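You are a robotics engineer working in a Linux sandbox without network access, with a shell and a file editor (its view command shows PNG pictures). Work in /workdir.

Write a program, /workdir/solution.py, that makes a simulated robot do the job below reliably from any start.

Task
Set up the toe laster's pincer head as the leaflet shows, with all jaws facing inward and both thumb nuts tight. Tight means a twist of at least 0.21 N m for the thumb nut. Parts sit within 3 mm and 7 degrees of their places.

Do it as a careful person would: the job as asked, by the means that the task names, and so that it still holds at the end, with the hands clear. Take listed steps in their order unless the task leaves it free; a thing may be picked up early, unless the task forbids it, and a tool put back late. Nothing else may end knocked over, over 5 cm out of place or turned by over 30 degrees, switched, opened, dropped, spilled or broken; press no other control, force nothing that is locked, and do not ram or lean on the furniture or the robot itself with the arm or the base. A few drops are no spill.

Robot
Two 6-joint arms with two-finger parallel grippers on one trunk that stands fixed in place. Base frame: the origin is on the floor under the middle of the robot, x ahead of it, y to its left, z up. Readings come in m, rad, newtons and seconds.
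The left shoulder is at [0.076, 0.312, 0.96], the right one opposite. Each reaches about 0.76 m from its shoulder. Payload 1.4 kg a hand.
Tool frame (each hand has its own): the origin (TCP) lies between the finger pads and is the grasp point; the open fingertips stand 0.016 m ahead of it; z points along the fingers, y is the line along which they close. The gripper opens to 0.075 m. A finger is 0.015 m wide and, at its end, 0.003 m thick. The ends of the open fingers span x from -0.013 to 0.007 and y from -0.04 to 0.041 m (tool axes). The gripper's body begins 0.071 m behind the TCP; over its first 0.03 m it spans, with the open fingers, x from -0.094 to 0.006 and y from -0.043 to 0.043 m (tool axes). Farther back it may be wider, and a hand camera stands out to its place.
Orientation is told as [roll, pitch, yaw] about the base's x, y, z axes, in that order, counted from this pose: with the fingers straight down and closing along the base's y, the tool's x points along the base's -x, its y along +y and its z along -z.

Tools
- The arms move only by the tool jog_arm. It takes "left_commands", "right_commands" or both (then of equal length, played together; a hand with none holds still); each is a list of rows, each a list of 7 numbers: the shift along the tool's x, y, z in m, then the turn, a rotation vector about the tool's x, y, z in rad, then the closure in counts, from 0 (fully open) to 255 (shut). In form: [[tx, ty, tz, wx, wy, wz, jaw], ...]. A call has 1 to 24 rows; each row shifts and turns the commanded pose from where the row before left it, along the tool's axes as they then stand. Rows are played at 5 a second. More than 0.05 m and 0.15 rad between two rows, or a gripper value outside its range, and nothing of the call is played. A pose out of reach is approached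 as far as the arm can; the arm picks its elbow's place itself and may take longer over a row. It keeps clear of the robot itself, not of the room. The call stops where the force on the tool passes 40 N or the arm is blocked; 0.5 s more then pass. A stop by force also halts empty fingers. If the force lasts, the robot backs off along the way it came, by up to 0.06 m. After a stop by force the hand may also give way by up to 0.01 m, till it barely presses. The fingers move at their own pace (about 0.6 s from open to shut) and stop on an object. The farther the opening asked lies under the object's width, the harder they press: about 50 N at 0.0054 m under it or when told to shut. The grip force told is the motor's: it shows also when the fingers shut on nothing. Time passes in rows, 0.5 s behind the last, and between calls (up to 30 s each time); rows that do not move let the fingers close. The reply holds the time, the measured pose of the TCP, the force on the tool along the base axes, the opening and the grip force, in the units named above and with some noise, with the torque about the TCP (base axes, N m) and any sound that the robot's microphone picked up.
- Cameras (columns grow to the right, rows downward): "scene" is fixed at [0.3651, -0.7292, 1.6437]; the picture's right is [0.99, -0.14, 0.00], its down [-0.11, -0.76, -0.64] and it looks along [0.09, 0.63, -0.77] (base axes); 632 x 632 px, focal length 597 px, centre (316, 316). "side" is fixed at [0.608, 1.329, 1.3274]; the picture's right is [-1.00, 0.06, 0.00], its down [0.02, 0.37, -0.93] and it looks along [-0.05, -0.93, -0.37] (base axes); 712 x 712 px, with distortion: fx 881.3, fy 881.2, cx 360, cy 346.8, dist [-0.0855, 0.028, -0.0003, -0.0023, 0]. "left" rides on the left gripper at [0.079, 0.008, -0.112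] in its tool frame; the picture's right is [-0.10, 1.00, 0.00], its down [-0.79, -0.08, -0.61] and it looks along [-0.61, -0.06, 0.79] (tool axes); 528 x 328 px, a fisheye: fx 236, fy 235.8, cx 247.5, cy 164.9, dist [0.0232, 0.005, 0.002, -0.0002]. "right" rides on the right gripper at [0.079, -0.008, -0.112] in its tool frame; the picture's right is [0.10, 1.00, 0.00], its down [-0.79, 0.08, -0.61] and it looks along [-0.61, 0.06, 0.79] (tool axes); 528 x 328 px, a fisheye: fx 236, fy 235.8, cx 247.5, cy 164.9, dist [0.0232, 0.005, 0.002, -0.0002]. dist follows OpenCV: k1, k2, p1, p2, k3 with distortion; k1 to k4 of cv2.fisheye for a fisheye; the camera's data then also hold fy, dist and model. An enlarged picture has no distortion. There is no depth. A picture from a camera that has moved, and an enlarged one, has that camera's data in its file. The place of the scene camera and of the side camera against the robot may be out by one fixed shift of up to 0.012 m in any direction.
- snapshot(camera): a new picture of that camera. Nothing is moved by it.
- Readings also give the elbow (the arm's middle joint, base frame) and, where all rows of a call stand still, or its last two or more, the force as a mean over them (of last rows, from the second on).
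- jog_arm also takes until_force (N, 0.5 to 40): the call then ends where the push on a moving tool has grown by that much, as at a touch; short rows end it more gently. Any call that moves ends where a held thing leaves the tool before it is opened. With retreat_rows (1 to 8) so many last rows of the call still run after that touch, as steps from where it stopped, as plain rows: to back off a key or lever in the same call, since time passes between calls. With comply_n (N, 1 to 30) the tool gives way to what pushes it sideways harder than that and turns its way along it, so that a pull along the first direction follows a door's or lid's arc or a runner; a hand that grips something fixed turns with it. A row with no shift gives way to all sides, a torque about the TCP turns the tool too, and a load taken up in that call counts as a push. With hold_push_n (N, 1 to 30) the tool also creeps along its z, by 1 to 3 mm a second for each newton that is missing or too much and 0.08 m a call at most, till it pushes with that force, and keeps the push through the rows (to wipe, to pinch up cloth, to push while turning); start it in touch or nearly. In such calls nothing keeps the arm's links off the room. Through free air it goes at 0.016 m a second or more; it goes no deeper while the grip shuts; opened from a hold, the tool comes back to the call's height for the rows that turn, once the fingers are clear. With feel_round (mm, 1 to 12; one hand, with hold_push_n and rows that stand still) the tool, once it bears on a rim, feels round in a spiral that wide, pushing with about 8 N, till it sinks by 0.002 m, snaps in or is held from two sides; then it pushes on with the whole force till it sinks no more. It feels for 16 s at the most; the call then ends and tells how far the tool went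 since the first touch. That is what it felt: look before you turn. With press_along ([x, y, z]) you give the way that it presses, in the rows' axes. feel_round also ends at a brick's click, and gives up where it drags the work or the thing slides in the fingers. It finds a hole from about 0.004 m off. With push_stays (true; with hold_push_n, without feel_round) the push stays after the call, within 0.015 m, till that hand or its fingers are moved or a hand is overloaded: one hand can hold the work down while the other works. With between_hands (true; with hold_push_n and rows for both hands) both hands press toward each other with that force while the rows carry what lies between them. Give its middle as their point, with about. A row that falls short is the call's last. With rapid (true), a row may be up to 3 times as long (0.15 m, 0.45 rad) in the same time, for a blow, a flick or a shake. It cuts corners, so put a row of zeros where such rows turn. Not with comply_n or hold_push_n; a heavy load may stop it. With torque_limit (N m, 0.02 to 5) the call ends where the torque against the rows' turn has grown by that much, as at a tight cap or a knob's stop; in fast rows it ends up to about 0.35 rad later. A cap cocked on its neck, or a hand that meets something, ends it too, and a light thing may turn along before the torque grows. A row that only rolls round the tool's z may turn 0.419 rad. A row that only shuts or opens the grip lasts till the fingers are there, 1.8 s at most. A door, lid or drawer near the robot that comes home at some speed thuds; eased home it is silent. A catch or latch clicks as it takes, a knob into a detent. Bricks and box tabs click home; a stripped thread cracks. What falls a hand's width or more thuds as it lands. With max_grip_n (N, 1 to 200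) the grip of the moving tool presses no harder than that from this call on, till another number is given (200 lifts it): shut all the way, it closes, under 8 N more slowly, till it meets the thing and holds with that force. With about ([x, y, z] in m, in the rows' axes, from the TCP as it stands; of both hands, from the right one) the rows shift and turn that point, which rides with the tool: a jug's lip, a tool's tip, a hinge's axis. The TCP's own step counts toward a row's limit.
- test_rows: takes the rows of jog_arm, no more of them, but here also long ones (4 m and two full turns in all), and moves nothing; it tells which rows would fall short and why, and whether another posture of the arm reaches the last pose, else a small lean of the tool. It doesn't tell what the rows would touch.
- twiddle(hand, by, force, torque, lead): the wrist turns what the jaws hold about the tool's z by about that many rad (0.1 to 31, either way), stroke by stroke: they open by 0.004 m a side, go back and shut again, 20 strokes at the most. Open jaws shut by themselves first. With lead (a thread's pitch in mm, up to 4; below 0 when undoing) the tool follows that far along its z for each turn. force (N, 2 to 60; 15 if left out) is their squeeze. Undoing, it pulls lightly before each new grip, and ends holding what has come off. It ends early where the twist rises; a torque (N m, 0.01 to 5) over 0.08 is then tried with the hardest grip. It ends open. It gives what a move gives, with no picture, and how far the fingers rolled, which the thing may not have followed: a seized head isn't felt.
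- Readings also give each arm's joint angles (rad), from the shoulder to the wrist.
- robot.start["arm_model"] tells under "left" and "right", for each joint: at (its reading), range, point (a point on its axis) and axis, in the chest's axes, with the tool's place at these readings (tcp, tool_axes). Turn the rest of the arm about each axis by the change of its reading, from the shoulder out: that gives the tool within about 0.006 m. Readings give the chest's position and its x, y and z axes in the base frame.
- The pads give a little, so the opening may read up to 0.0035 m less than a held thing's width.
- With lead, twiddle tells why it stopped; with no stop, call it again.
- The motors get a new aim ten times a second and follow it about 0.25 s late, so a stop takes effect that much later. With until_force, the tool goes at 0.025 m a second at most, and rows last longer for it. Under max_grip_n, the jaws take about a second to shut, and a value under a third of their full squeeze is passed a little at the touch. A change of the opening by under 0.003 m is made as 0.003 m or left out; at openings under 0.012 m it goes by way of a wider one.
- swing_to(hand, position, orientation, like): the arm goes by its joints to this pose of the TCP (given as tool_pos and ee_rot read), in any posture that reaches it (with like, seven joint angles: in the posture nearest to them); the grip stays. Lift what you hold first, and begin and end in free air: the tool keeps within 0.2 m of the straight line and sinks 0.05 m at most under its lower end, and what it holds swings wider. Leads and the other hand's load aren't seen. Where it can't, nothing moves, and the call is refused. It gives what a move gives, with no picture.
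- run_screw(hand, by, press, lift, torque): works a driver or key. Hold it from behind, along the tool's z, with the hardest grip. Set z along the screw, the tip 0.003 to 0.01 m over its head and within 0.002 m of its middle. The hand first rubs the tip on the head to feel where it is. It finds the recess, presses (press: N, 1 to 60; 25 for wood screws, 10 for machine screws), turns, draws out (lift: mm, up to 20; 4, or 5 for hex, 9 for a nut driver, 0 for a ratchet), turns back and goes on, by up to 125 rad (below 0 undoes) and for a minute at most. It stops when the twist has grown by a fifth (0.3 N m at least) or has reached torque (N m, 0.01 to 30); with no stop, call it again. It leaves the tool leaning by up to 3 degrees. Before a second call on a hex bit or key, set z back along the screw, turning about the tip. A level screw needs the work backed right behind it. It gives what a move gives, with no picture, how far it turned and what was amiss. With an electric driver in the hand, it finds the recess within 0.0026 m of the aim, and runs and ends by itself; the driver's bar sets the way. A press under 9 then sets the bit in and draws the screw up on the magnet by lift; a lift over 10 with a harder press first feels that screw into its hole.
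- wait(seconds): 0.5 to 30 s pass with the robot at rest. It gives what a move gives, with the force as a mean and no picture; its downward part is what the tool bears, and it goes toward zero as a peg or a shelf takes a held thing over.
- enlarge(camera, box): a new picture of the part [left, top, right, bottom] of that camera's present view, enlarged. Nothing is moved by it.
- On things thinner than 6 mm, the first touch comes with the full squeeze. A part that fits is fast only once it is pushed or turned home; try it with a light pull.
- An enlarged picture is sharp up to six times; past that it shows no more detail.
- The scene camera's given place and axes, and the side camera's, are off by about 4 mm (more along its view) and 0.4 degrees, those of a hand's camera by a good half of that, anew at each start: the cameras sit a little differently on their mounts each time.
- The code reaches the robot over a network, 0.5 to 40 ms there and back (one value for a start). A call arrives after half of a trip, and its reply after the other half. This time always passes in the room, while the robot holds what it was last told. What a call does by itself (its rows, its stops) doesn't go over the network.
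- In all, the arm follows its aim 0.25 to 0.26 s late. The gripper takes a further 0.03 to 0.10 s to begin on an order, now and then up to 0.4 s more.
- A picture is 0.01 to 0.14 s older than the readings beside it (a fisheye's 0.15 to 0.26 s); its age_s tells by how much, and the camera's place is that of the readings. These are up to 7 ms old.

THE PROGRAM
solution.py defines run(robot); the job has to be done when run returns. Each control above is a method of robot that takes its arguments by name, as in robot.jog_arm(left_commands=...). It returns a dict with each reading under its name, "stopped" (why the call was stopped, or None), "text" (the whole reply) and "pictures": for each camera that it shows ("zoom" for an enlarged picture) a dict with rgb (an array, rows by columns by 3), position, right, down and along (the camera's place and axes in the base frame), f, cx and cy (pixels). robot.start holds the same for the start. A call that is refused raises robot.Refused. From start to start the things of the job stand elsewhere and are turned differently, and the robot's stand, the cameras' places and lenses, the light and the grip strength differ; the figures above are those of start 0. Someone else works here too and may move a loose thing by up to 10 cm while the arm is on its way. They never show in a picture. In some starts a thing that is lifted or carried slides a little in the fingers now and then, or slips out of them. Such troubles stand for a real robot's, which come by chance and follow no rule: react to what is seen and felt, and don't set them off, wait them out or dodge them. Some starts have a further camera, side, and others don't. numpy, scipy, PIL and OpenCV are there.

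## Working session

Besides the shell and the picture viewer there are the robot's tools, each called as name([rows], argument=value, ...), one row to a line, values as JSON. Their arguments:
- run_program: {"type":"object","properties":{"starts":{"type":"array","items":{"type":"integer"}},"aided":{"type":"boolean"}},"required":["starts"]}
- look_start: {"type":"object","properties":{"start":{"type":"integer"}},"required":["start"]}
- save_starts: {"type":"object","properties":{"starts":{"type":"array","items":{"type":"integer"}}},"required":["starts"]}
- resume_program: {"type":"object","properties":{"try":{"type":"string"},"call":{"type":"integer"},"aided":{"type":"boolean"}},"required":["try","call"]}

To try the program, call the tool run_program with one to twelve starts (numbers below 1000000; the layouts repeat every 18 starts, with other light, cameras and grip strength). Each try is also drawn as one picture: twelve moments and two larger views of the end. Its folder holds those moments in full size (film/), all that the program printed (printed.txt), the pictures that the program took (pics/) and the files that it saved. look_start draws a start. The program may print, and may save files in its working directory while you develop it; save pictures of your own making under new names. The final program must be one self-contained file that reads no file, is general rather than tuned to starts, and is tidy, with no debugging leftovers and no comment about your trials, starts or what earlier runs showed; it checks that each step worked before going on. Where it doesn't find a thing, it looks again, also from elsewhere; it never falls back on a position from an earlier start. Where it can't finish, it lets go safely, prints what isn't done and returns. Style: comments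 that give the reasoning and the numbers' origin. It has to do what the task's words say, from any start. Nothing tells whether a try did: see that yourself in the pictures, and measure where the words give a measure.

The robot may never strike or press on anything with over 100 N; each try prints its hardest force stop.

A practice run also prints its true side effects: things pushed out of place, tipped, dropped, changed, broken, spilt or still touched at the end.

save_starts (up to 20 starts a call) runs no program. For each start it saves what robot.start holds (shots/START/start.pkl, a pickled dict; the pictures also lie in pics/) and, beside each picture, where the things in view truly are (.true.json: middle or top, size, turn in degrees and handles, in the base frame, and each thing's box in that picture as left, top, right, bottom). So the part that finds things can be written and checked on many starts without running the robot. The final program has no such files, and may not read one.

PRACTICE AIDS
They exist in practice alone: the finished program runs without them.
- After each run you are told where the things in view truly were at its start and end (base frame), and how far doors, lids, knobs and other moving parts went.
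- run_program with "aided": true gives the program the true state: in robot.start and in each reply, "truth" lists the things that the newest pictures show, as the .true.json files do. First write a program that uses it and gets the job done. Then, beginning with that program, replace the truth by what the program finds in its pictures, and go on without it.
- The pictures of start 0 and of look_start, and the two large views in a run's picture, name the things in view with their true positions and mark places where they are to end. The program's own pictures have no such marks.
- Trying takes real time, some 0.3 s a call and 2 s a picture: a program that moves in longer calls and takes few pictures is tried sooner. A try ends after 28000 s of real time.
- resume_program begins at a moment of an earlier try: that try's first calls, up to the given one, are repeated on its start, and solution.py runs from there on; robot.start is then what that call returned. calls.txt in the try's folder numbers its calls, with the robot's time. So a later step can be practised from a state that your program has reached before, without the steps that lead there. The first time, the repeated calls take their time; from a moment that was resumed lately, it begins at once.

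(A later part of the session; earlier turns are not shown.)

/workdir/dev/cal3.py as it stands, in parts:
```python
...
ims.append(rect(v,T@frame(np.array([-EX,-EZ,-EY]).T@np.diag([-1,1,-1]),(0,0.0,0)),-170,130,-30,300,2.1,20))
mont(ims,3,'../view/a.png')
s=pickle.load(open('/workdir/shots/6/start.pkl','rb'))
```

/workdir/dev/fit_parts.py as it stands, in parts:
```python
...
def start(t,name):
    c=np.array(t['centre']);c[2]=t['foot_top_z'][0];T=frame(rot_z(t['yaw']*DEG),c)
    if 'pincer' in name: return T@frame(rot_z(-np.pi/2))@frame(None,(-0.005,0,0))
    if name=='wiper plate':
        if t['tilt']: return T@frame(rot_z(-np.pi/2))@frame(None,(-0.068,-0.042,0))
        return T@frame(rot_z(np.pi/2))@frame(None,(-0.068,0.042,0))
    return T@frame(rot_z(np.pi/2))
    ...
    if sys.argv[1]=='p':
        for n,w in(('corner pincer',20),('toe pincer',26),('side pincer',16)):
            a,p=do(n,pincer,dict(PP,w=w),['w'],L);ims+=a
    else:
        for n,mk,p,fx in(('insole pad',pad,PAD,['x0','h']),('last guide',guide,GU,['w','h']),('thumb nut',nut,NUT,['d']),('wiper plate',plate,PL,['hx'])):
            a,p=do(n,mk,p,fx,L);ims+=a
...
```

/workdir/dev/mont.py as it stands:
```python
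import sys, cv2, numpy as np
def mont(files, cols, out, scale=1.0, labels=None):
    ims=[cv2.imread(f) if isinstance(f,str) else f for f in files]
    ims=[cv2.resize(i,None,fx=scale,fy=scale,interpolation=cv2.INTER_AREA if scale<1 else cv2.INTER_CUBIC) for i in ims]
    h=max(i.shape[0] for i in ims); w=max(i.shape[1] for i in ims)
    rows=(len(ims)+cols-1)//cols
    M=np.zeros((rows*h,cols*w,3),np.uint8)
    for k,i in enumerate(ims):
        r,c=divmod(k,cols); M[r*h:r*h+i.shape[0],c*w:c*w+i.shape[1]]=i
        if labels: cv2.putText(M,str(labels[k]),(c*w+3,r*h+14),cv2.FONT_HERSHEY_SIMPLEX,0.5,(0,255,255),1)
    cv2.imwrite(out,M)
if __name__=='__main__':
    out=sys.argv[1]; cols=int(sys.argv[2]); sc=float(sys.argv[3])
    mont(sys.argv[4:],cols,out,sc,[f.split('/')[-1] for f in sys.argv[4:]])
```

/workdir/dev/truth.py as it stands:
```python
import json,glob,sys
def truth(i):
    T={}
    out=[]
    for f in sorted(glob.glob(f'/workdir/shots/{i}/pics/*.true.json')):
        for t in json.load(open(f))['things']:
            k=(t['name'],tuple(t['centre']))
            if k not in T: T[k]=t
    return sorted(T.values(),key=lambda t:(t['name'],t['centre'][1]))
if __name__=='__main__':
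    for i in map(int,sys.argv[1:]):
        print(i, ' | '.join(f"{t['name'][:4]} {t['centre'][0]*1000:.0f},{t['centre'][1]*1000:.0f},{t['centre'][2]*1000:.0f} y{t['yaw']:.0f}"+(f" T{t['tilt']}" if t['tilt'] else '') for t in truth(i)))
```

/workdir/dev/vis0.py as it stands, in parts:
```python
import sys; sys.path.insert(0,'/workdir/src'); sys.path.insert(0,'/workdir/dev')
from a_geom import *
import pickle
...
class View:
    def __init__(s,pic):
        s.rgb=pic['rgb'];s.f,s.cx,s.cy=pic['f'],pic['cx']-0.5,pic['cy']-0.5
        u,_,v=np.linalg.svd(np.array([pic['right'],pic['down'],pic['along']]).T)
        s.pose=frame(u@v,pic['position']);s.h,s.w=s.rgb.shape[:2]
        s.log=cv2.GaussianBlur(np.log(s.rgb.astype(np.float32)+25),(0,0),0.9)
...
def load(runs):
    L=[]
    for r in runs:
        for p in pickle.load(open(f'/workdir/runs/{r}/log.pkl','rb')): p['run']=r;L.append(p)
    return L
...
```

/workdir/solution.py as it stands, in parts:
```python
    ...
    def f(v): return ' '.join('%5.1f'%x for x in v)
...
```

View /workdir/view/a.png

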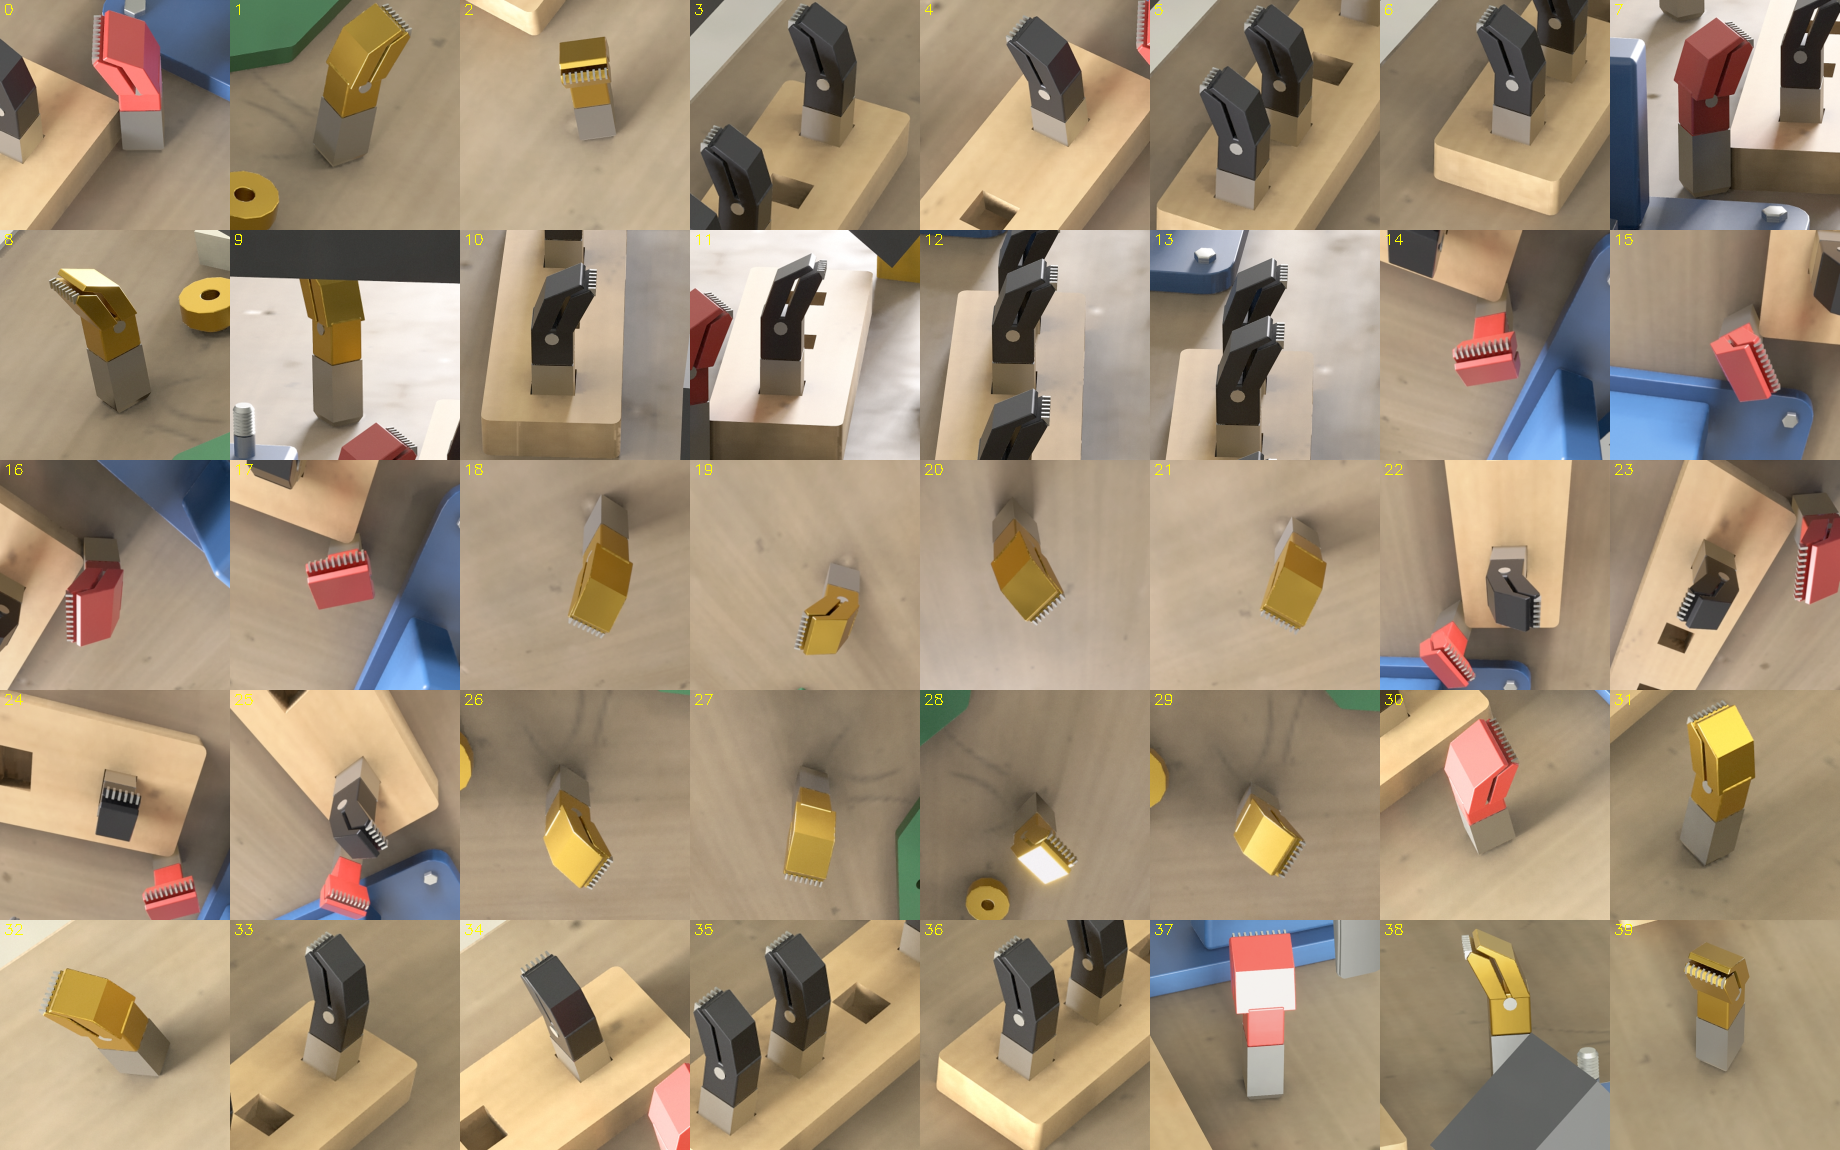

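```bash
cd /workdir && cp src/a_geom.py dev/geom_old.py && sed -i 's/from a_geom import/from geom_old import/' dev/vis0.py && cat > src/a_geom.py <<'E'
"""Sets up the toe laster's pincer head in the leaflet's order.

Every part is known by its shape. The cameras find it by laying that shape over their pictures; the
head, which is bolted down, doubles as the gauge that shows how far the arms' readings are out. A
planner picks the arm and the grip, with a stop on the bench where no one grip serves both ends.
"""
import numpy as np
import cv2
from numpy.lib.stride_tricks import sliding_window_view
from scipy.optimize import least_squares
from scipy.spatial import ConvexHull
from scipy.spatial.transform import Rotation

MM = 0.001
DEG = np.pi / 180
EX, EY, EZ = np.eye(3)
BENCH = 0.74    # height of the bench top over the floor


# ================================================================ frames

def rot(vector):
    return Rotation.from_rotvec(vector).as_matrix()


def rot_z(a):
    c, s = np.cos(a), np.sin(a)
    return np.array([[c, -s, 0], [s, c, 0], [0, 0, 1]])


def frame(R=None, p=(0, 0, 0)):
    T = np.eye(4)
    if R is not None:
        T[:3, :3] = R
    T[:3, 3] = p
    return T


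def level(x, y, z, turn=0.0):
    """A frame given in mm and degrees, turned about the vertical only."""
    return frame(rot_z(turn * DEG), np.array([x, y, z]) * MM)


def inv(T):
    return frame(T[:3, :3].T, -T[:3, :3].T @ T[:3, 3])


def apply(T, P):
    """Points P in the frame T; T may be a stack of frames."""
    if T.ndim == 2:
        return np.asarray(P) @ T[:3, :3].T + T[:3, 3]
    return P @ np.swapaxes(T[..., :3, :3], -1, -2) + T[..., None, :3, 3]


def shifted(T, d):
    T = T.copy()
    T[..., :3, 3] += d
    return T


def nudged(T, x, about=None):
    """T turned by x[3:] about a point (its origin if none) and shifted by x[:3], in the parent's axes."""
    about = T[:3, 3] if about is None else about
    R = rot(x[3:6])
    return frame(R, about + x[:3] - R @ about) @ T


def gap(A, B, point=(0, 0, 0)):
    """The nudge that takes B to A, told for a point that rides with them."""
    return np.r_[apply(A, point) - apply(B, point), Rotation.from_matrix(A[:3, :3] @ B[:3, :3].T).as_rotvec()]


def norm(v):
    return np.linalg.norm(v, axis=-1)


def unit(v):
    return v / (norm(v)[..., None] + 1e-12)


def heading(T):
    return np.arctan2(T[1, 0] - T[0, 1], T[0, 0] + T[1, 1])


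def swing_onto(a, b):
    """The least rotation that takes the direction a to b."""
    a, b = unit(np.asarray(a, float)), unit(np.asarray(b, float))
    axis = np.cross(a, b)
    if norm(axis) < 1e-6:
        axis = np.cross(a, EY if abs(a[1]) < 0.9 else EX) * 1e-6
    return rot(unit(axis) * np.arccos(np.clip(a @ b, -1, 1)))


# ================================================================ solids

def box_ring(w, d, at=(0, 0), turn=0.0, corner=0.0):
    """Outline of a w by d rectangle, with rounded corners if asked."""
    pts = []
    for k, (sx, sy) in enumerate([(1, 1), (-1, 1), (-1, -1), (1, -1)]):
        for a in (np.linspace(0, 1, 6) + k) * np.pi / 2 if corner else [0]:
            pts.append([sx * (w / 2 - corner) + corner * np.cos(a), sy * (d / 2 - corner) + corner * np.sin(a)])
    return np.array(pts) @ rot_z(turn * DEG)[:2, :2].T + at


def span(x0, x1, y0, y1):
    return box_ring(abs(x1 - x0), abs(y1 - y0), ((x0 + x1) / 2, (y0 + y1) / 2))


def arc(a, b, start, end, n, at=(0, 0)):
    t = np.linspace(start, end, n)
    return np.c_[a * np.cos(t), b * np.sin(t)] + at


def circle(d, at=(0, 0), n=20):
    return arc(d / 2, d / 2, 0, 2 * np.pi, n + 1, at)[:-1]


def strung(A, B, step):
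    """Evenly spaced points on the lines from A to B, and the line of each."""
    count = np.maximum(1, np.round(norm(B - A) / step).astype(int))
    line = np.repeat(np.arange(len(A)), count)
    part = (np.arange(len(line)) - np.repeat(np.cumsum(count) - count, count) + 0.5) / count[line]
    return A[line] + part[:, None] * (B - A)[line], line


class Prism:
    """An outline (mm) with holes, drawn out along z from z0 to z1 and then set in place by pose.

    taper: the upper end's outline, where it differs (convex outlines only). fillet: radius of
    rounded edges. hide: the edges that are not to be looked for ('b'ottom, 't'op, 's'ide).
    painted: it has the colour by which its thing is known."""

    def __init__(self, outline, z0, z1, painted=True, holes=(), pose=None, taper=None, fillet=0.0, hide=''):
        def oriented(ring, sign):
            ring = np.asarray(ring, float) * MM
            area = np.sum(ring[:, 0] * np.roll(ring[:, 1], -1) - ring[:, 1] * np.roll(ring[:, 0], -1))
            return ring if area * sign > 0 else ring[::-1]
        self.low = [oriented(outline, 1)] + [oriented(h, -1) for h in holes]
        self.high = self.low if taper is None else [oriented(taper, 1)]
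        self.z0, self.z1, self.painted = z0 * MM, z1 * MM, painted
        self.pose = np.eye(4) if pose is None else pose
        self.back = inv(self.pose)
        self.fillet, self.hide = fillet * MM, hide
        self.a = np.vstack(self.low)
        self.b = np.vstack([np.roll(r, -1, 0) for r in self.low])
        ends = np.vstack([self.lifted(self.low[0], self.z0), self.lifted(self.high[0], self.z1)])
        self.lo, self.hi = ends.min(0), ends.max(0)
        self.corners = apply(self.pose, ends)
        self.convex = cv2.isContourConvex((self.low[0] / MM).astype(np.float32))
        self.planes = None if taper is None else np.unique(ConvexHull(ends).equations.round(7), axis=0)

    @staticmethod
    def lifted(ring, z):
        return np.c_[ring, np.full(len(ring), z)]

    def edges(self):
        """Rows of: both ends, the normals of the two faces that meet there, the fillet, painted."""
        rows = [np.zeros((0, 14))]
        for low, high in zip(self.low, self.high):
            A, B = self.lifted(low, self.z0), self.lifted(high, self.z1)
            A2, B2 = np.roll(A, -1, 0), np.roll(B, -1, 0)
            wall = unit(np.cross(unit(A2 - A), B - A))
            up = np.tile(EZ, (len(A), 1))
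            for tag, row in (('b', [A, A2, wall, -up]), ('t', [B, B2, wall, up]),
                             ('s', [A, B, wall, np.roll(wall, 1, 0)])):
                if tag not in self.hide:
                    rows.append(np.c_[apply(self.pose, row[0]), apply(self.pose, row[1]),
                                      row[2] @ self.pose[:3, :3].T, row[3] @ self.pose[:3, :3].T,
                                      np.full(len(A), 0 if tag == 'b' else self.fillet),
                                      np.full(len(A), self.painted)])
        return np.vstack(rows)

    def skin(self, step):
        """Points all over the surface, about `step` apart; holes count as filled."""
        pts = []
        for t in np.linspace(0, 1, int(np.ceil((self.z1 - self.z0) / step)) + 1):
            ring = self.lifted(self.low[0] + t * (self.high[0] - self.low[0]), self.z0 + t * (self.z1 - self.z0))
            pts += [strung(ring, np.roll(ring, -1, 0), step)[0]] + ([ring] if len(ring) < 8 else [])
            if t in (0, 1):
                grid = np.mgrid[self.lo[0] + step / 2:self.hi[0]:step, self.lo[1] + step / 2:self.hi[1]:step]
                grid = grid.reshape(2, -1).T
                pts.append(self.lifted(grid[inside(grid, ring[:, :2], np.roll(ring[:, :2], -1, 0))], ring[0, 2]))
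        return apply(self.pose, np.vstack(pts))

    def blocks(self, P, eye):
        """For each point: does this prism lie between it and the eye?"""
        P = apply(self.back, P)
        V = apply(self.back, eye) - P + 1e-12
        if self.planes is not None:
            rate = V @ self.planes[:, :3].T + 1e-15
            t = -(P @ self.planes[:, :3].T + self.planes[:, 3]) / rate
            return np.where(rate < 0, t, 0).max(1).clip(0) < np.where(rate > 0, t, 1).min(1).clip(None, 1)
        t0, t1 = (self.lo - P) / V, (self.hi - P) / V
        ta, tb = np.minimum(t0, t1).max(1).clip(0), np.maximum(t0, t1).min(1).clip(None, 1)
        hit = ta < tb
        k = np.flatnonzero(hit)
        if len(k):
            q0, q1 = P[k, :2] + ta[k, None] * V[k, :2], P[k, :2] + tb[k, None] * V[k, :2]
            d, e = q1 - q0, self.b - self.a
            wx, wy = self.a[:, 0] - q0[:, :1], self.a[:, 1] - q0[:, 1:]
            det = d[:, :1] * e[:, 1] - d[:, 1:] * e[:, 0] + 1e-18
            t, u = (wx * e[:, 1] - wy * e[:, 0]) / det, (wx * d[:, 1:] - wy * d[:, :1]) / det
            hit[k] = ((t > 0) & (t < 1) & (u >= 0) & (u <= 1)).any(1) | inside((q0 + q1) / 2, self.a, self.b)
        return hit


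def inside(Q, a, b):
    """Which of the points Q lie within the outline whose sides run from a to b."""
    x, y = Q[:, :1], Q[:, 1:2]
    crossed = (a[:, 1] > y) != (b[:, 1] > y)
    at = a[:, 0] + (y - a[:, 1]) * (b[:, 0] - a[:, 0]) / (b[:, 1] - a[:, 1] + 1e-15)
    return (crossed & (x < at)).sum(1) % 2 == 1


class Solid:
    """A union of prisms, with points strung along its edges every `step` mm."""

    def __init__(self, prisms, step=1.5):
        self.prisms = prisms
        rows = np.vstack([p.edges() for p in prisms])
        self.P, line = strung(rows[:, :3], rows[:, 3:6], step * MM)
        rows = rows[line]
        self.along = unit(rows[:, 3:6] - rows[:, :3])
        self.n1, self.n2, self.fillet, self.painted = rows[:, 6:9], rows[:, 9:12], rows[:, 12], rows[:, 13] > 0
        # Faces that meet at under 25 degrees are a curved wall: they show an edge only in outline.
        self.sharp = ((self.n1 * self.n2).sum(1) < np.cos(25 * DEG)) & (self.fillet == 0)
        self.corners = np.vstack([p.corners for p in prisms])
        self.middle = (self.corners.min(0) + self.corners.max(0)) / 2
        self.radius = norm(self.corners - self.middle).max()
        self.skins = {}

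    def skin(self, step):
        if step not in self.skins:
            self.skins[step] = np.vstack([p.skin(step * MM) for p in self.prisms])
        return self.skins[step]

    def blocks(self, P, eye):
        hit = np.zeros(len(P), bool)
        ray = unit(P - eye)
        k = np.flatnonzero(norm(np.cross(ray, self.middle - eye)) < self.radius)
        for prism in self.prisms:
            if len(k):
                hit[k] = prism.blocks(P[k], eye)
                k = k[~hit[k]]
        return hit

    def seen_from(self, eye, every=1):
        """The edge points that show from there: indices, places, and the way out of the solid across
        the line of sight (zero for a crease that has the solid on both sides)."""
        k = np.arange(0, len(self.P), every)
        V = unit(eye - self.P[k])
        f1, f2 = (self.n1[k] * V).sum(1) > 0, (self.n2[k] * V).sum(1) > 0
        shows = (f1 != f2) | (f1 & f2 & self.sharp[k])
        k, V, outline = k[shows], V[shows], (f1 != f2)[shows]
        both = self.n1[k] + self.n2[k]
        shows = ~self.blocks(self.P[k] + 0.25 * MM * unit(both) + 0.3 * MM * V, eye)
        k, V, outline, both = k[shows], V[shows], outline[shows], both[shows]
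        # On a rounded edge the outline lies where the line of sight grazes the rounding.
        out = unit(np.cross(self.along[k], V))
        out *= np.sign((out * both).sum(1))[:, None]
        centre = both / (1 + (self.n1[k] * self.n2[k]).sum(1))[:, None].clip(0.2)
        return k, self.P[k] + self.fillet[k, None] * (out - centre), out * outline[:, None]
E
cat > src/b_models.py <<'E'


# ================================================================ the kit
# All sizes are in mm and were measured on enlarged pictures of the parts, taken from all sides.
# The head's frame: origin under the middle of its base plate, x toward the toe.

SIDEWAYS = frame(np.array([EX, EZ, -EY]).T)     # for outlines drawn in the x-z plane
SOCKETS = [(68, 0, 0)] + [(x, s * y, s * turn) for x, y, turn in
                          [(50.1, 37.8, 47.2), (11.4, 57.3, 77.2), (-31.3, 58.1, 100.5)] for s in (1, -1)]


def peg(outline, tip, z0, z1, chamfer, hide=''):
    return [Prism(outline, z0, z1 - chamfer, False, hide=hide),
            Prism(outline, z1 - chamfer, z1, False, taper=tip, hide='bs')]


def head_solid():
    outer, inner = np.arccos(-40 / 98), np.arccos(-40 / 63)
    horseshoe = np.vstack([arc(98, 78, -outer, outer, 41, (-12, 0)), arc(63, 43, inner, -inner, 41, (-12, 0))])
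    prisms = [Prism(box_ring(250, 270, corner=15), 0, 12, fillet=1, hide='b'),
              Prism(horseshoe, 12, 30, False, [box_ring(18.6, 16.6, (x, y), a) for x, y, a in SOCKETS], hide='bs')]
    for x, top in ((-4, 50), (-95, 40)):
        prisms += [Prism(circle(25, (x, 0)), 12, top, False, hide='b')]
        prisms += peg(box_ring(12, 12, (x, 0)), box_ring(8.6, 8.6, (x, 0)), top, top + 12.6, 1.7)
    for s in (1, -1):
        prisms += [Prism(circle(16, (98.8, 62 * s)), 12, 88, False, hide='b'),
                   Prism(span(-56, 30, 99 * s, 125 * s), 12, 88, fillet=3, hide='b')]
        for x, top in ((-38, 107), (14, 101)):
            prisms += peg(circle(8.2, (x, 112 * s)), circle(5.2, (x, 112 * s)), 88, top, 1.5, 'bt')
        prisms += [Prism(circle(9.4, (x, 120 * s), 12), 12, 15, False, hide='bs') for x in (110, -110)]
    return Solid(prisms, 2)


def pincer_solid(width):
    """Origin under the foot of the steel shank, jaws toward x."""
    front = [(9, 48), (18, 67.4), (15.8, 71.4), (8, 66.8), (1.2, 48)]
    rear = [(-1, 48), (6.2, 67.3), (14.1, 72.2), (12.2, 74), (-3, 66), (-9, 48)]
    return Solid([Prism(box_ring(14, 12), 0, 2, False, taper=box_ring(18, 16), hide='ts'),
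                  Prism(box_ring(18, 16), 2, 29.6, False), Prism(box_ring(17.6, 16), 29.6, 48, hide='bt'),
                  Prism(front, -width / 2, width / 2, pose=SIDEWAYS),
                  Prism(rear, -width / 2, width / 2, pose=SIDEWAYS)], 1)


def pad_solid():
    """The round tip toward x."""
    return Solid([Prism(np.vstack([arc(40, 24, -np.pi / 2, np.pi / 2, 17, (-4, 0)), [(-36, 23), (-36, -23)]]), 0, 20)])


def guide_solid():
    """The hollow opens toward x."""
    ring, half = box_ring(28, 54, corner=3), np.arccos(3.45 / 24.2)
    top = np.vstack([[(14, 25.5), (11, 27)], ring[6:18], [(11, -27), (14, -25.5)],
                     arc(24.2, 24.2, np.pi + half, np.pi - half, 17, (17.45, 0))])
    return Solid([Prism(ring, 0, 20, hide='t'), Prism(top, 20, 38, hide='b'),
                  Prism(span(13.9, 14, -22, 22), 19, 20, hide='bs')])


def plate_solid():
    """Origin under the stud's hole, x toward the pin's hole. Turned over, it fits the right side."""
    hollow = arc(100, 80, np.arcsin(12 / 80), np.arccos(-44 / 100), 25, (26, -112))
    outline = np.vstack([[(-18, 16), (88, 16), (154, -37), (154, -100)], hollow])
    return Solid([Prism(outline, 0, 10, holes=[circle(8.6), circle(8.6, (52, 0))])], 2.5)


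def nut_solid():
    return Solid([Prism(circle(29.6, n=28), 5, 16, holes=[circle(8.8)]), Prism(circle(18), 0, 5, hide='t')], 1)


def holder_solid(places):
    return Solid([Prism(box_ring(60, 190, corner=5), 0, 20, holes=[box_ring(18.6, 16.6, (0, y)) for y in places])], 2.5)


def leaflet_solid():
    """The leaning board with its foot, as one wedge; origin under the middle of its lower edge."""
    return Solid([Prism([(0, 0), (193, 0), (140, 265)], -210, 210, pose=SIDEWAYS)], 6)


# ================================================================ the hand
# Tool frame; read off pictures of the gripper taken square-on against a millimetre grid.

# Sections through one finger: z, its -x edge, its +x edge, its thickness.
FINGER = [(16, -5.5, 7, 3), (0, -17, 7.5, 5.5), (-20, -33, 8, 10), (-37, -52, 8, 17), (-48, -70, 8.5, 21),
          (-57, -96, 9, 24), (-73, -96, 9, 24)]


def finger_solid(s):
    """The finger on the side s of y, as it lies when the hand is shut."""
    return Solid([Prism(span(a1, b1, 0, s * t1), z1, z0, taper=span(a0, b0, 0, s * t0), hide='bt' if z0 < 16 else 'b')
                  for (z0, a0, b0, t0), (z1, a1, b1, t1) in zip(FINGER, FINGER[1:])], 0.6)


FINGERS = {s: finger_solid(s) for s in (1, -1)}
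PALM = Solid([Prism(span(-96, 9, -42, 42), -93, -57), Prism(circle(59, (-44, 0), 12), -200, -93)])
HAND_CAMERA = Solid([Prism(span(72, 103, -20, 20), -139, -108), Prism(span(-15, 72, -13, 13), -131, -120)])
# The wrist motor stands out forward from the link that carries the roll joint.
WRIST = Solid([Prism(span(30, 100, -34, 34), -34, 45), Prism(span(-35, 35, -38, 38), 0, 105)])
E
cat > src/c_vision.py <<'E'


# ================================================================ pictures

class View:
    """An undistorted picture, and the camera's pose in the base frame (z along the view)."""

    def __init__(self, picture, pose=None):
        self.rgb = picture['rgb']
        self.f = picture['f']
        self.centre = np.array([picture['cx'], picture['cy']]) - 0.5    # pixel 0 spans 0 to 1
        self.size = np.array(self.rgb.shape[1::-1])
        self.pose = told_pose(picture) if pose is None else pose
        self.soft = cv2.GaussianBlur(self.rgb.astype(np.float32), (0, 0), 0.9)
        self.maps = {}

    def project(self, P):
        C = apply(inv(self.pose), P)
        return C[..., :2] / np.maximum(C[..., 2:], 0.01) * self.f + self.centre

    def within(self, uv, margin=5):
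        return (uv > margin).all(-1) & (uv < self.size - 1 - margin).all(-1)

    def scale(self, p):
        """Pixels to the metre at that point."""
        return self.f / max((p - self.pose[:3, 3]) @ self.pose[:3, 2], 0.03)

    def rays(self, uv):
        xy = (np.asarray(uv) - self.centre) / self.f
        return unit(np.concatenate([xy, np.ones(xy.shape[:-1] + (1,))], -1)) @ self.pose[:3, :3].T

    def on_level(self, uv, z):
        d = self.rays(uv)
        return self.pose[:3, 3] + d * (z - self.pose[2, 3]) / np.minimum(d[..., 2:], -0.05)

    def edge_points(self, solid, T, screens=(), every=1):
        """The solid's edge points that show in this picture, past the screening (solid, pose) pairs:
        their places on the solid, their pixels, the edge's normal there, and whether it is the outline
        of a painted face (the normal then points outward)."""
        eye = self.pose[:3, 3]
        k, P, out = solid.seen_from(apply(inv(T), eye), every)
        W = apply(T, P)
        uv = self.project(W)
        along = self.project(apply(T, P + 0.1 * MM * solid.along[k])) - uv
        # An edge that points at the camera has no direction in the picture.
        ok = self.within(uv) & (norm(along) > 0.025 * MM * self.scale(apply(T, solid.middle)))
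        for other, pose in screens:
            back, j = inv(pose), np.flatnonzero(ok)
            ok[j] = ~other.blocks(apply(back, W[j] + 0.5 * MM * unit(eye - W[j])), apply(back, eye))
        n = unit(along)[:, ::-1] * [-1, 1]
        outward = ((self.project(apply(T, P + 0.1 * MM * out)) - uv) * n).sum(1)
        n[outward < 0] *= -1
        return P[ok], uv[ok], n[ok], (solid.painted[k] & (outward != 0))[ok]

    def steps_across(self, uv, n, reach):
        """Along each normal, +-reach pixels: how much each pixel looks like an edge, and the edge's place."""
        s = np.arange(-reach - 1, reach + 2, dtype=np.float32)
        line = uv[:, None] + s[:, None] * n[:, None]
        rows = 0
        for aside in (-2, 0, 2):
            X = (line + aside * (n[:, None, ::-1] * [-1, 1])).astype(np.float32)
            rows = rows + cv2.remap(self.soft, X[..., 0], X[..., 1], cv2.INTER_LINEAR, None, cv2.BORDER_REPLICATE) / 3
        rise = (rows[:, 2:] - rows[:, :-2]) / 2
        g = norm(rise)
        a, b, c = g[:, :-2], g[:, 1:-1], g[:, 2:]
        peak = (b > a) & (b >= c)
        place = s[2:-2] + np.where(peak, 0.5 * (a - c) / (a - 2 * b + c - 1e-9), 0)
        # Contrast is told against the brightness, so that it holds in any light; 3 % a pixel is half an edge.
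        contrast = peak * norm(rise / (rows[:, 1:-1] + 25))[:, 1:-1]
        leading = contrast / (contrast.max(1, keepdims=True) + 1e-9)
        return contrast ** 2 / (contrast ** 2 + 0.03 ** 2) * (0.5 + 0.5 * leading), place

    def silhouette(self, solid, T, painted_only=False):
        mask = np.zeros(self.size[::-1], np.uint8)
        for prism in solid.prisms:
            if prism.painted or not painted_only:
                uv = np.round(self.project(apply(T, prism.corners)).clip(-5000, 5000)).astype(np.int32)
                if prism.convex:
                    cv2.fillConvexPoly(mask, cv2.convexHull(uv), 1)
                    continue
                low, high = np.split(uv, 2)
                for face in [low, high, *np.stack([low, high, np.roll(high, 1, 0), np.roll(low, 1, 0)], 1)]:
                    cv2.fillPoly(mask, [face], 1)
        return mask > 0

    def edge_maps(self, shrink):
        """Eight shrunken pictures of how much each pixel looks like an edge, one for each direction."""
        if shrink not in self.maps:
            small = cv2.resize(np.log(self.soft + 25), None, fx=1 / shrink, fy=1 / shrink, interpolation=cv2.INTER_AREA)
            gx, gy = cv2.Sobel(small, cv2.CV_32F, 1, 0) / 8, cv2.Sobel(small, cv2.CV_32F, 0, 1) / 8
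            g = np.array([norm(gx * np.cos(a) + gy * np.sin(a)) for a in np.arange(8) * np.pi / 8], np.float32)
            g = np.maximum(g - np.roll(g, 4, 0), 0) ** 2
            self.maps[shrink] = np.array([cv2.GaussianBlur(e, (0, 0), 0.8) for e in g / (g + 0.05 ** 2)])
        return self.maps[shrink]


def told_pose(picture):
    u, _, v = np.linalg.svd(np.array([picture['right'], picture['down'], picture['along']]).T)
    return frame(u @ v, picture['position'])


class Fit:
    """A pose found in pictures. match: the share of the shape's edges that the pictures bear out.
    weight: the information that they gave on (shift, turn) about the solid's middle, in base axes."""

    def __init__(self, pose, match=0.0, points=0, weight=None):
        self.pose, self.match, self.points, self.weight = pose, match, points, weight


def leeway(shift, turn, axes=np.eye(3), lever=np.zeros(3)):
    """The information in 'within so many mm along, and degrees about, these axes', where the turn is
    about a point that lies at `lever` from the solid's middle."""
    J = np.block([[axes.T, axes.T @ np.cross(lever, np.eye(3))], [np.zeros((3, 3)), axes.T]])
    return J.T / np.r_[np.multiply(shift, MM * np.ones(3)), np.multiply(turn, DEG * np.ones(3))] ** 2 @ J


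def refine(views, solid, T, prior, screens=(), reach=2.0, anchor=None):
    """Draws the pose T onto the edges in the pictures, from up to `reach` mm away. The prior holds it
    to the anchor (T itself if none)."""
    anchor = T if anchor is None else anchor
    fit = Fit(T)
    for share in (1, 0.6, 0.3, 0):
        found = []
        for view in views:
            P, uv, n, _ = view.edge_points(solid, T, screens)
            if len(P):
                px = int(np.clip(share * reach * MM * view.scale(apply(T, solid.middle)), 4, 30))
                found.append((view, P, uv, n, px, *view.steps_across(uv, n, px)))
        if sum(len(f[1]) for f in found) < 12:
            return Fit(T)
        for narrow in (2, 2.5, 3, 4):
            middle = apply(T, solid.middle)
            H, b, match = np.zeros((6, 6)), np.zeros(6), []
            for view, P, uv, n, px, strength, place in found:
                W = apply(T, P)
                now = ((view.project(W) - uv) * n).sum(1)
                sigma = max(px / narrow, 1.2)
                vote = strength * np.exp(-0.5 * ((place - now[:, None]) / sigma) ** 2)
                best = np.arange(len(P)), vote.argmax(1)
                w = vote[best] / (vote.sum(1) + 0.15) * strength[best]
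                C = apply(inv(view.pose), W)
                g = (np.c_[n, -(n * C[:, :2] / C[:, 2:]).sum(1)] * view.f / C[:, 2:]) @ view.pose[:3, :3].T
                J = np.c_[g, np.cross(W - middle, g)]
                # Points along one edge err together: about eight of them count as one measurement.
                Jw = J.T * w / sigma ** 2 / 8
                H += Jw @ J
                b += Jw @ (place[best] - now)
                match.append(vote[best])
            T = nudged(T, np.linalg.solve(H + prior, b + prior @ gap(anchor, T, solid.middle)), middle)
        match = np.concatenate(match)
        fit = Fit(T, match.mean(), len(match), H)
    return fit


def search(view, solid, poses, reach, paint=None, screens=(), keep=4, on_level=True):
    """Slides each pose over the picture by up to `reach` mm, and gives the best few where they fit best.
    paint: a picture of how much each pixel has the solid's colour."""
    scale = view.scale(apply(poses[0], solid.middle))
    shrink = int(np.clip(round(max(solid.radius, reach * MM) * scale / 40), 1, 6))
    r = int(reach * MM * scale / shrink) + 1
    maps = view.edge_maps(shrink)
    if paint is not None:
        # The outline of a painted face also counts where the colour ends in its direction.
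        small = cv2.GaussianBlur(cv2.resize(paint, maps.shape[:0:-1], interpolation=cv2.INTER_AREA), (0, 0), 1)
        gx, gy = cv2.Sobel(small, cv2.CV_32F, 1, 0) / 3, cv2.Sobel(small, cv2.CV_32F, 0, 1) / 3
        ends = [-gx * np.cos(a) - gy * np.sin(a) for a in np.arange(16) * np.pi / 8]
        maps = np.concatenate([maps, 0.5 * np.tile(maps, (2, 1, 1)) + np.array(ends, np.float32)])
    windows = sliding_window_view(np.pad(maps, ((0, 0), (r + 1, r + 1), (r + 1, r + 1)), constant_values=0.1),
                                  (2 * r + 1, 2 * r + 1), (1, 2))
    ranked = []
    for T in poses:
        _, uv, n, painted = view.edge_points(solid, T, screens, max(1, len(solid.P) // 400))
        if len(uv) < 10:
            continue
        way = np.round(np.arctan2(n[:, 1], n[:, 0]) * 8 / np.pi).astype(int)
        layer = np.where(painted & (paint is not None), 8 + way % 16, way % 8)
        x, y = np.round((uv + 0.5) / shrink - 0.5).astype(int).T + 1
        # The few extra points in the count keep a shape of which little shows from winning by luck.
        score = windows[layer, y, x].sum(0) / (len(x) + 10)
        dy, dx = np.unravel_index(score.argmax(), score.shape)
        middle = apply(T, solid.middle)
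        to = view.project(middle) + shrink * np.array([dx - r, dy - r])
        if on_level:
            T = shifted(T, view.on_level(to, middle[2]) - middle)
        else:
            eye = view.pose[:3, 3]
            turn = swing_onto(middle - eye, view.rays(to))
            T = frame(turn, eye - turn @ eye) @ T
        ranked.append((score.max(), T))
    return [T for _, T in sorted(ranked, key=lambda e: -e[0])[:keep]]
E
cat > dev/build.py <<'E'
import glob,sys
def build(out='/workdir/dev/core.py',extra=''):
    s=''.join(open(f).read() for f in sorted(glob.glob('/workdir/src/[a-z]_*.py')))
    open(out,'w').write(s+extra)
if __name__=='__main__':
    build()
    if len(sys.argv)>1 and sys.argv[1]=='final': build('/workdir/solution.py')
E
cat > dev/util.py <<'E'
import sys,pickle,json,glob,time,os
sys.path.insert(0,'/workdir/dev')
import core
from core import *
from mont import mont
np.set_printoptions(precision=3,suppress=True,linewidth=170)
def draw(v,S,T,img=None,col=(0,255,0),z=1,screens=(),gamma=0.75):
    if img is None: img=cv2.resize((255*(v.rgb[...,::-1]/255.)**gamma).astype(np.uint8),None,fx=z,fy=z,interpolation=cv2.INTER_CUBIC)
    P,uv,n,_=v.edge_points(S,T,screens)
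    for p in (uv+0.5)*z-0.5: cv2.circle(img,tuple(int(round(x*16)) for x in p),12,col,-1,cv2.LINE_AA,4)
    return img
def loadcam(f):
    c=json.load(open(f+'.json'));c['rgb']=cv2.imread(f+'.png')[...,::-1].copy();return c
def start(i): return pickle.load(open(f'/workdir/shots/{i}/start.pkl','rb'))
from truth import truth
def truth_pose(t):
    c=np.array(t['centre']);c[2]=t['foot_top_z'][0];T=frame(rot_z(t['yaw']*DEG),c);name=t['name']
    if name=='pincer holder': return T@level(0,0,0,-90)
    if 'pincer' in name: return T@level(0,0,0,-90)@level(-4.8,0,0)
    if name=='leaflet': return T@level(0,0,0,90)@level(-96.5,0,0)
    if name=='wiper plate':
        if t['tilt']: return T@level(0,0,0,-90)@level(-68,-42,0)@frame(np.diag([1.,-1,-1]),(0,0,0.01))
        return T@level(0,0,0,90)@level(-68,42,0)
    return T@level(0,0,0,90)
E
cd dev && python3 build.py && cat > /tmp/a.py <<'E'
import sys; sys.path.insert(0,'/workdir/dev')
from util import *
HEAD=head_solid();out={};ims=[]
for i in range(36):
    s=start(i);v=View(s['pictures']['scene']);t0=time.time()
    r,g,b=np.moveaxis(v.soft+4,-1,0)
    blue=np.clip((np.log(b/r)-0.3)/0.3,0,1)*np.clip((np.log(b/g)-0.1)/0.15,0,1)
    X,Y=np.meshgrid(np.arange(0.1,0.9,0.005),np.arange(-0.5,0.5,0.005),indexing='ij')
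    uv=v.project(np.stack([X,Y,0*X+BENCH+0.02],-1)).astype(np.float32)
    top=cv2.blur(cv2.remap(blue,uv[...,0],uv[...,1],cv2.INTER_LINEAR),(52,52),borderType=cv2.BORDER_CONSTANT)
    k=np.unravel_index(top.argmax(),top.shape)
    c=search(v,HEAD,[level(X[k]/MM,Y[k]/MM,740,a) for a in range(-30,31,5)],60,blue,keep=2)
    F=max([refine([v],HEAD,T,leeway([20,20,5],[.5,.5,5]),reach=10) for T in c],key=lambda f:f.match)
    out[i]=F.pose
    print(i,round(top.max(),2),(F.pose[:3,3]*1000).round(),round(heading(F.pose)/DEG,1),round(F.match,2),round(time.time()-t0,1),end=' | ')
pickle.dump(out,open('/workdir/dev/heads.pkl','wb'))
E
python3 /tmp/a.py
```

```text
0 0.67 [595. -48. 742.] -0.1 0.82 0.2 | 1 0.35 [393.  12. 730.] -0.1 0.56 0.2 | 2 0.64 [478. -97. 739.] -0.0 0.82 0.2 | 3 0.52 [377. -96. 743.] 0.3 0.78 0.2 | 4 0.69 [ 377. -147.  745.] 0.1 0.81 0.2 | 5 0.7 [386. -40. 749.] 0.1 0.87 0.2 | 6 0.27 [ 481. -158.  747.] 0.2 0.87 0.2 | 7 0.7 [ 429. -101.  743.] -0.0 0.82 0.2 | 8 0.52 [448. -89. 738.] -0.0 0.76 0.2 | 9 0.25 [389. -89. 741.] -0.2 0.67 0.2 | 10 0.67 [537. -79. 740.] 0.3 0.75 0.2 | 11 0.66 [380. -51. 737.] -0.3 0.8 0.2 | 12 0.4 [436. -97. 749.] 0.1 0.86 0.2 | 13 0.66 [383. -59. 742.] 0.1 0.86 0.2 | 14 0.48 [ 392. -143.  740.] 0.0 0.8 0.2 | 15 0.64 [378.   2. 743.] 0.4 0.86 0.2 | 16 0.39 [488.  -3. 742.] 0.3 0.82 0.2 | 17 0.58 [ 488. -197.  747.] -0.3 0.85 0.2 | 18 0.42 [583. -54. 743.] 0.0 0.88 0.2 | 19 0.72 [375.   6. 750.] 0.1 0.87 0.2 | 20 0.29 [ 486. -103.  745.] 0.2 0.87 0.2 | 21 0.56 [ 388. -104.  744.] -0.3 0.81 0.2 | 22 0.22 [ 389. -149.  741.] -0.2 0.83 0.2 | 23 0.49 [391. -60. 742.] -0.0 0.89 0.2 | 24 0.62 [ 491. -149.  741.] -0.0 0.88 0.2 | 25 0.58 [ 438. -102.  752.] 0.2 0.88 0.2 | 26 0.6 [ 438. -105.  740.] -0.2 0.86 0.2 | 27 0.7 [387. -94. 746.] -0.3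 0.89 0.2 | 28 0.29 [ 535. -100.  735.] 0.3 0.8 0.2 | 29 0.59 [382. -48. 746.] -0.0 0.84 0.2 | 30 0.64 [440. -92. 738.] 0.4 0.82 0.2 | 31 0.53 [383. -47. 744.] 0.0 0.79 0.2 | 32 0.68 [ 382. -150.  738.] 0.3 0.83 0.2 | 33 0.69 [389.   4. 744.] 0.0 0.85 0.2 | 34 0.42 [481.   6. 738.] 0.1 0.78 0.2 | 35 0.37 [ 482. -205.  740.] 0.0 0.84 0.2 | 
```

```bash
cd /workdir/dev && export OMP_NUM_THREADS=1 OPENBLAS_NUM_THREADS=1 && cat > /tmp/a.py <<'E'
import sys; sys.path.insert(0,'/workdir/dev')
from util import *
S={'toe pincer':pincer_solid(26),'corner pincer':pincer_solid(20),'side pincer':pincer_solid(16),'insole pad':pad_solid(),'last guide':guide_solid(),'wiper plate':plate_solid(),'thumb nut':nut_solid(),'pincer holder':holder_solid([])}
HEAD=head_solid();heads=pickle.load(open('heads.pkl','rb'))
col={'toe pincer':(0,0,255),'corner pincer':(0,140,255),'side pincer':(0,0,0),'insole pad':(255,0,255),'last guide':(0,220,220),'wiper plate':(0,160,0),'thumb nut':(0,80,140),'pincer holder':(200,200,0),'table':(130,130,130),'head':(255,0,0)}
im=np.full((700,1500,3),255,np.uint8);rng=np.random.default_rng(0)
for x in np.arange(-3,3,0.5):
    for o in(0,750):
        cv2.line(im,(int(o+250+x*220),0),(int(o+250+x*220),700),(220,220,220));cv2.putText(im,str(x),(int(o+250+x*220),10),0,.4,(0,0,0))
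    cv2.line(im,(0,int(450-x*180)),(1500,int(450-x*180)),(220,220,220));cv2.putText(im,str(x),(0,int(450-x*180)),0,.4,(0,0,0))
pts=[]
for i in range(36):
    s=start(i);v=View(s['pictures']['scene']);L=np.log(v.rgb+8.)
    H=heads[i]
    X,Y=np.meshgrid(np.arange(H[0,3]-0.15,H[0,3]+0.2,0.01),np.arange(-0.5,0.5,0.01));uv=v.project(np.stack([X,Y,0*X+BENCH],-1)).reshape(-1,2);uv=uv[v.within(uv)].astype(int)
    tab=L[uv[:,1],uv[:,0]];ch=np.c_[tab[:,0]-tab[:,1],tab[:,1]-tab[:,2]];ok=(ch[:,0]>0.05)&(ch[:,1]>0.05);med=np.median(tab[ok],0)
    print(i,np.exp(med).round()-8,(med[:2]-med[1:]).round(2),end=' | ')
    def add(n,P):
        for p in P[rng.integers(len(P),size=25)]:
            pts.append((n,p-med))
    add('table',tab[ok]);add('table',tab[ok])
    for t in json.load(open(f'/workdir/shots/{i}/pics/000_scene.true.json'))['things']:
        if t['name'] not in S or t['tilt'] not in(0,180): continue
        T=truth_pose(t);So=S[t['name']]
        T=search(v,So,[T],20)
        if not T: continue
        F=refine([v],So,T[0],leeway(5,1))
        if F.match<0.6: continue
        m=cv2.erode(v.silhouette(So,F.pose,True).astype(np.uint8),np.ones((3,3)))>0
        if m.sum()>10: add(t['name'],L[m])
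rng.shuffle(pts)
for n,p in pts:
    cv2.circle(im,(int(250+(p[0]-p[1])*220),int(450-(p[1]-p[2])*180)),1,col[n],-1)
    cv2.circle(im,(int(1000+(p[1])*220),int(450-(p[1]-p[2])*180)),1,col[n],-1)
cv2.imwrite('../view/a.png',im)
E
python3 /tmp/a.py
```

```text
0 [86. 75. 61.] [0.12 0.18] | 1 [65. 57. 43.] [0.12 0.24] | 2 [105.  92.  72.] [0.12 0.22] | 3 [67. 56. 39.] [0.16 0.31] | 4 [90. 75. 56.] [0.17 0.26] | 5 [111.  95.  72.] [0.14 0.25] | 6 [73. 62. 47.] [0.15 0.24] | 7 [79. 67. 50.] [0.15 0.26] | 8 [94. 79. 58.] [0.16 0.28] | 9 [84. 76. 59.] [0.09 0.23] | 10 [63. 57. 46.] [0.09 0.19] | 11 [100.  89.  70.] [0.11 0.22] | 12 [83. 70. 50.] [0.15 0.3 ] | 13 [73. 63. 47.] [0.13 0.26] | 14 [80. 67. 48.] [0.16 0.29] | 15 [110.  93.  67.] [0.16 0.3 ] | 16 [89. 76. 57.] [0.14 0.26] | 17 [84. 74. 53.] [0.12 0.3 ] | 18 [75. 68. 56.] [0.09 0.17] | 19 [87. 75. 60.] [0.14 0.2 ] | 20 [65. 54. 37.] [0.16 0.32] | 21 [80. 61. 42.] [0.24 0.32] | 22 [78. 67. 47.] [0.14 0.31] | 23 [64. 54. 40.] [0.15 0.26] | 24 [71. 62. 50.] [0.12 0.19] | 25 [104.  83.  60.] [0.21 0.29] | 26 [108.  91.  64.] [0.16 0.32] | 27 [94. 82. 62.] [0.13 0.25] | 28 [130. 103.  74.] [0.22 0.3 ] | 29 [104.  85.  60.] [0.19 0.31] | 30 [66. 58. 43.] [0.11 0.26] | 31 [74. 62. 42.] [0.16 0.34] | 32 [75. 65. 50.] [0.13 0.23] | 33 [76. 67. 50.] [0.11 0.26] | 34 [66. 57. 45.] [0.13 0.2 ] | 35 [74. 59. 40.] [0.2  0.33] | 
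```

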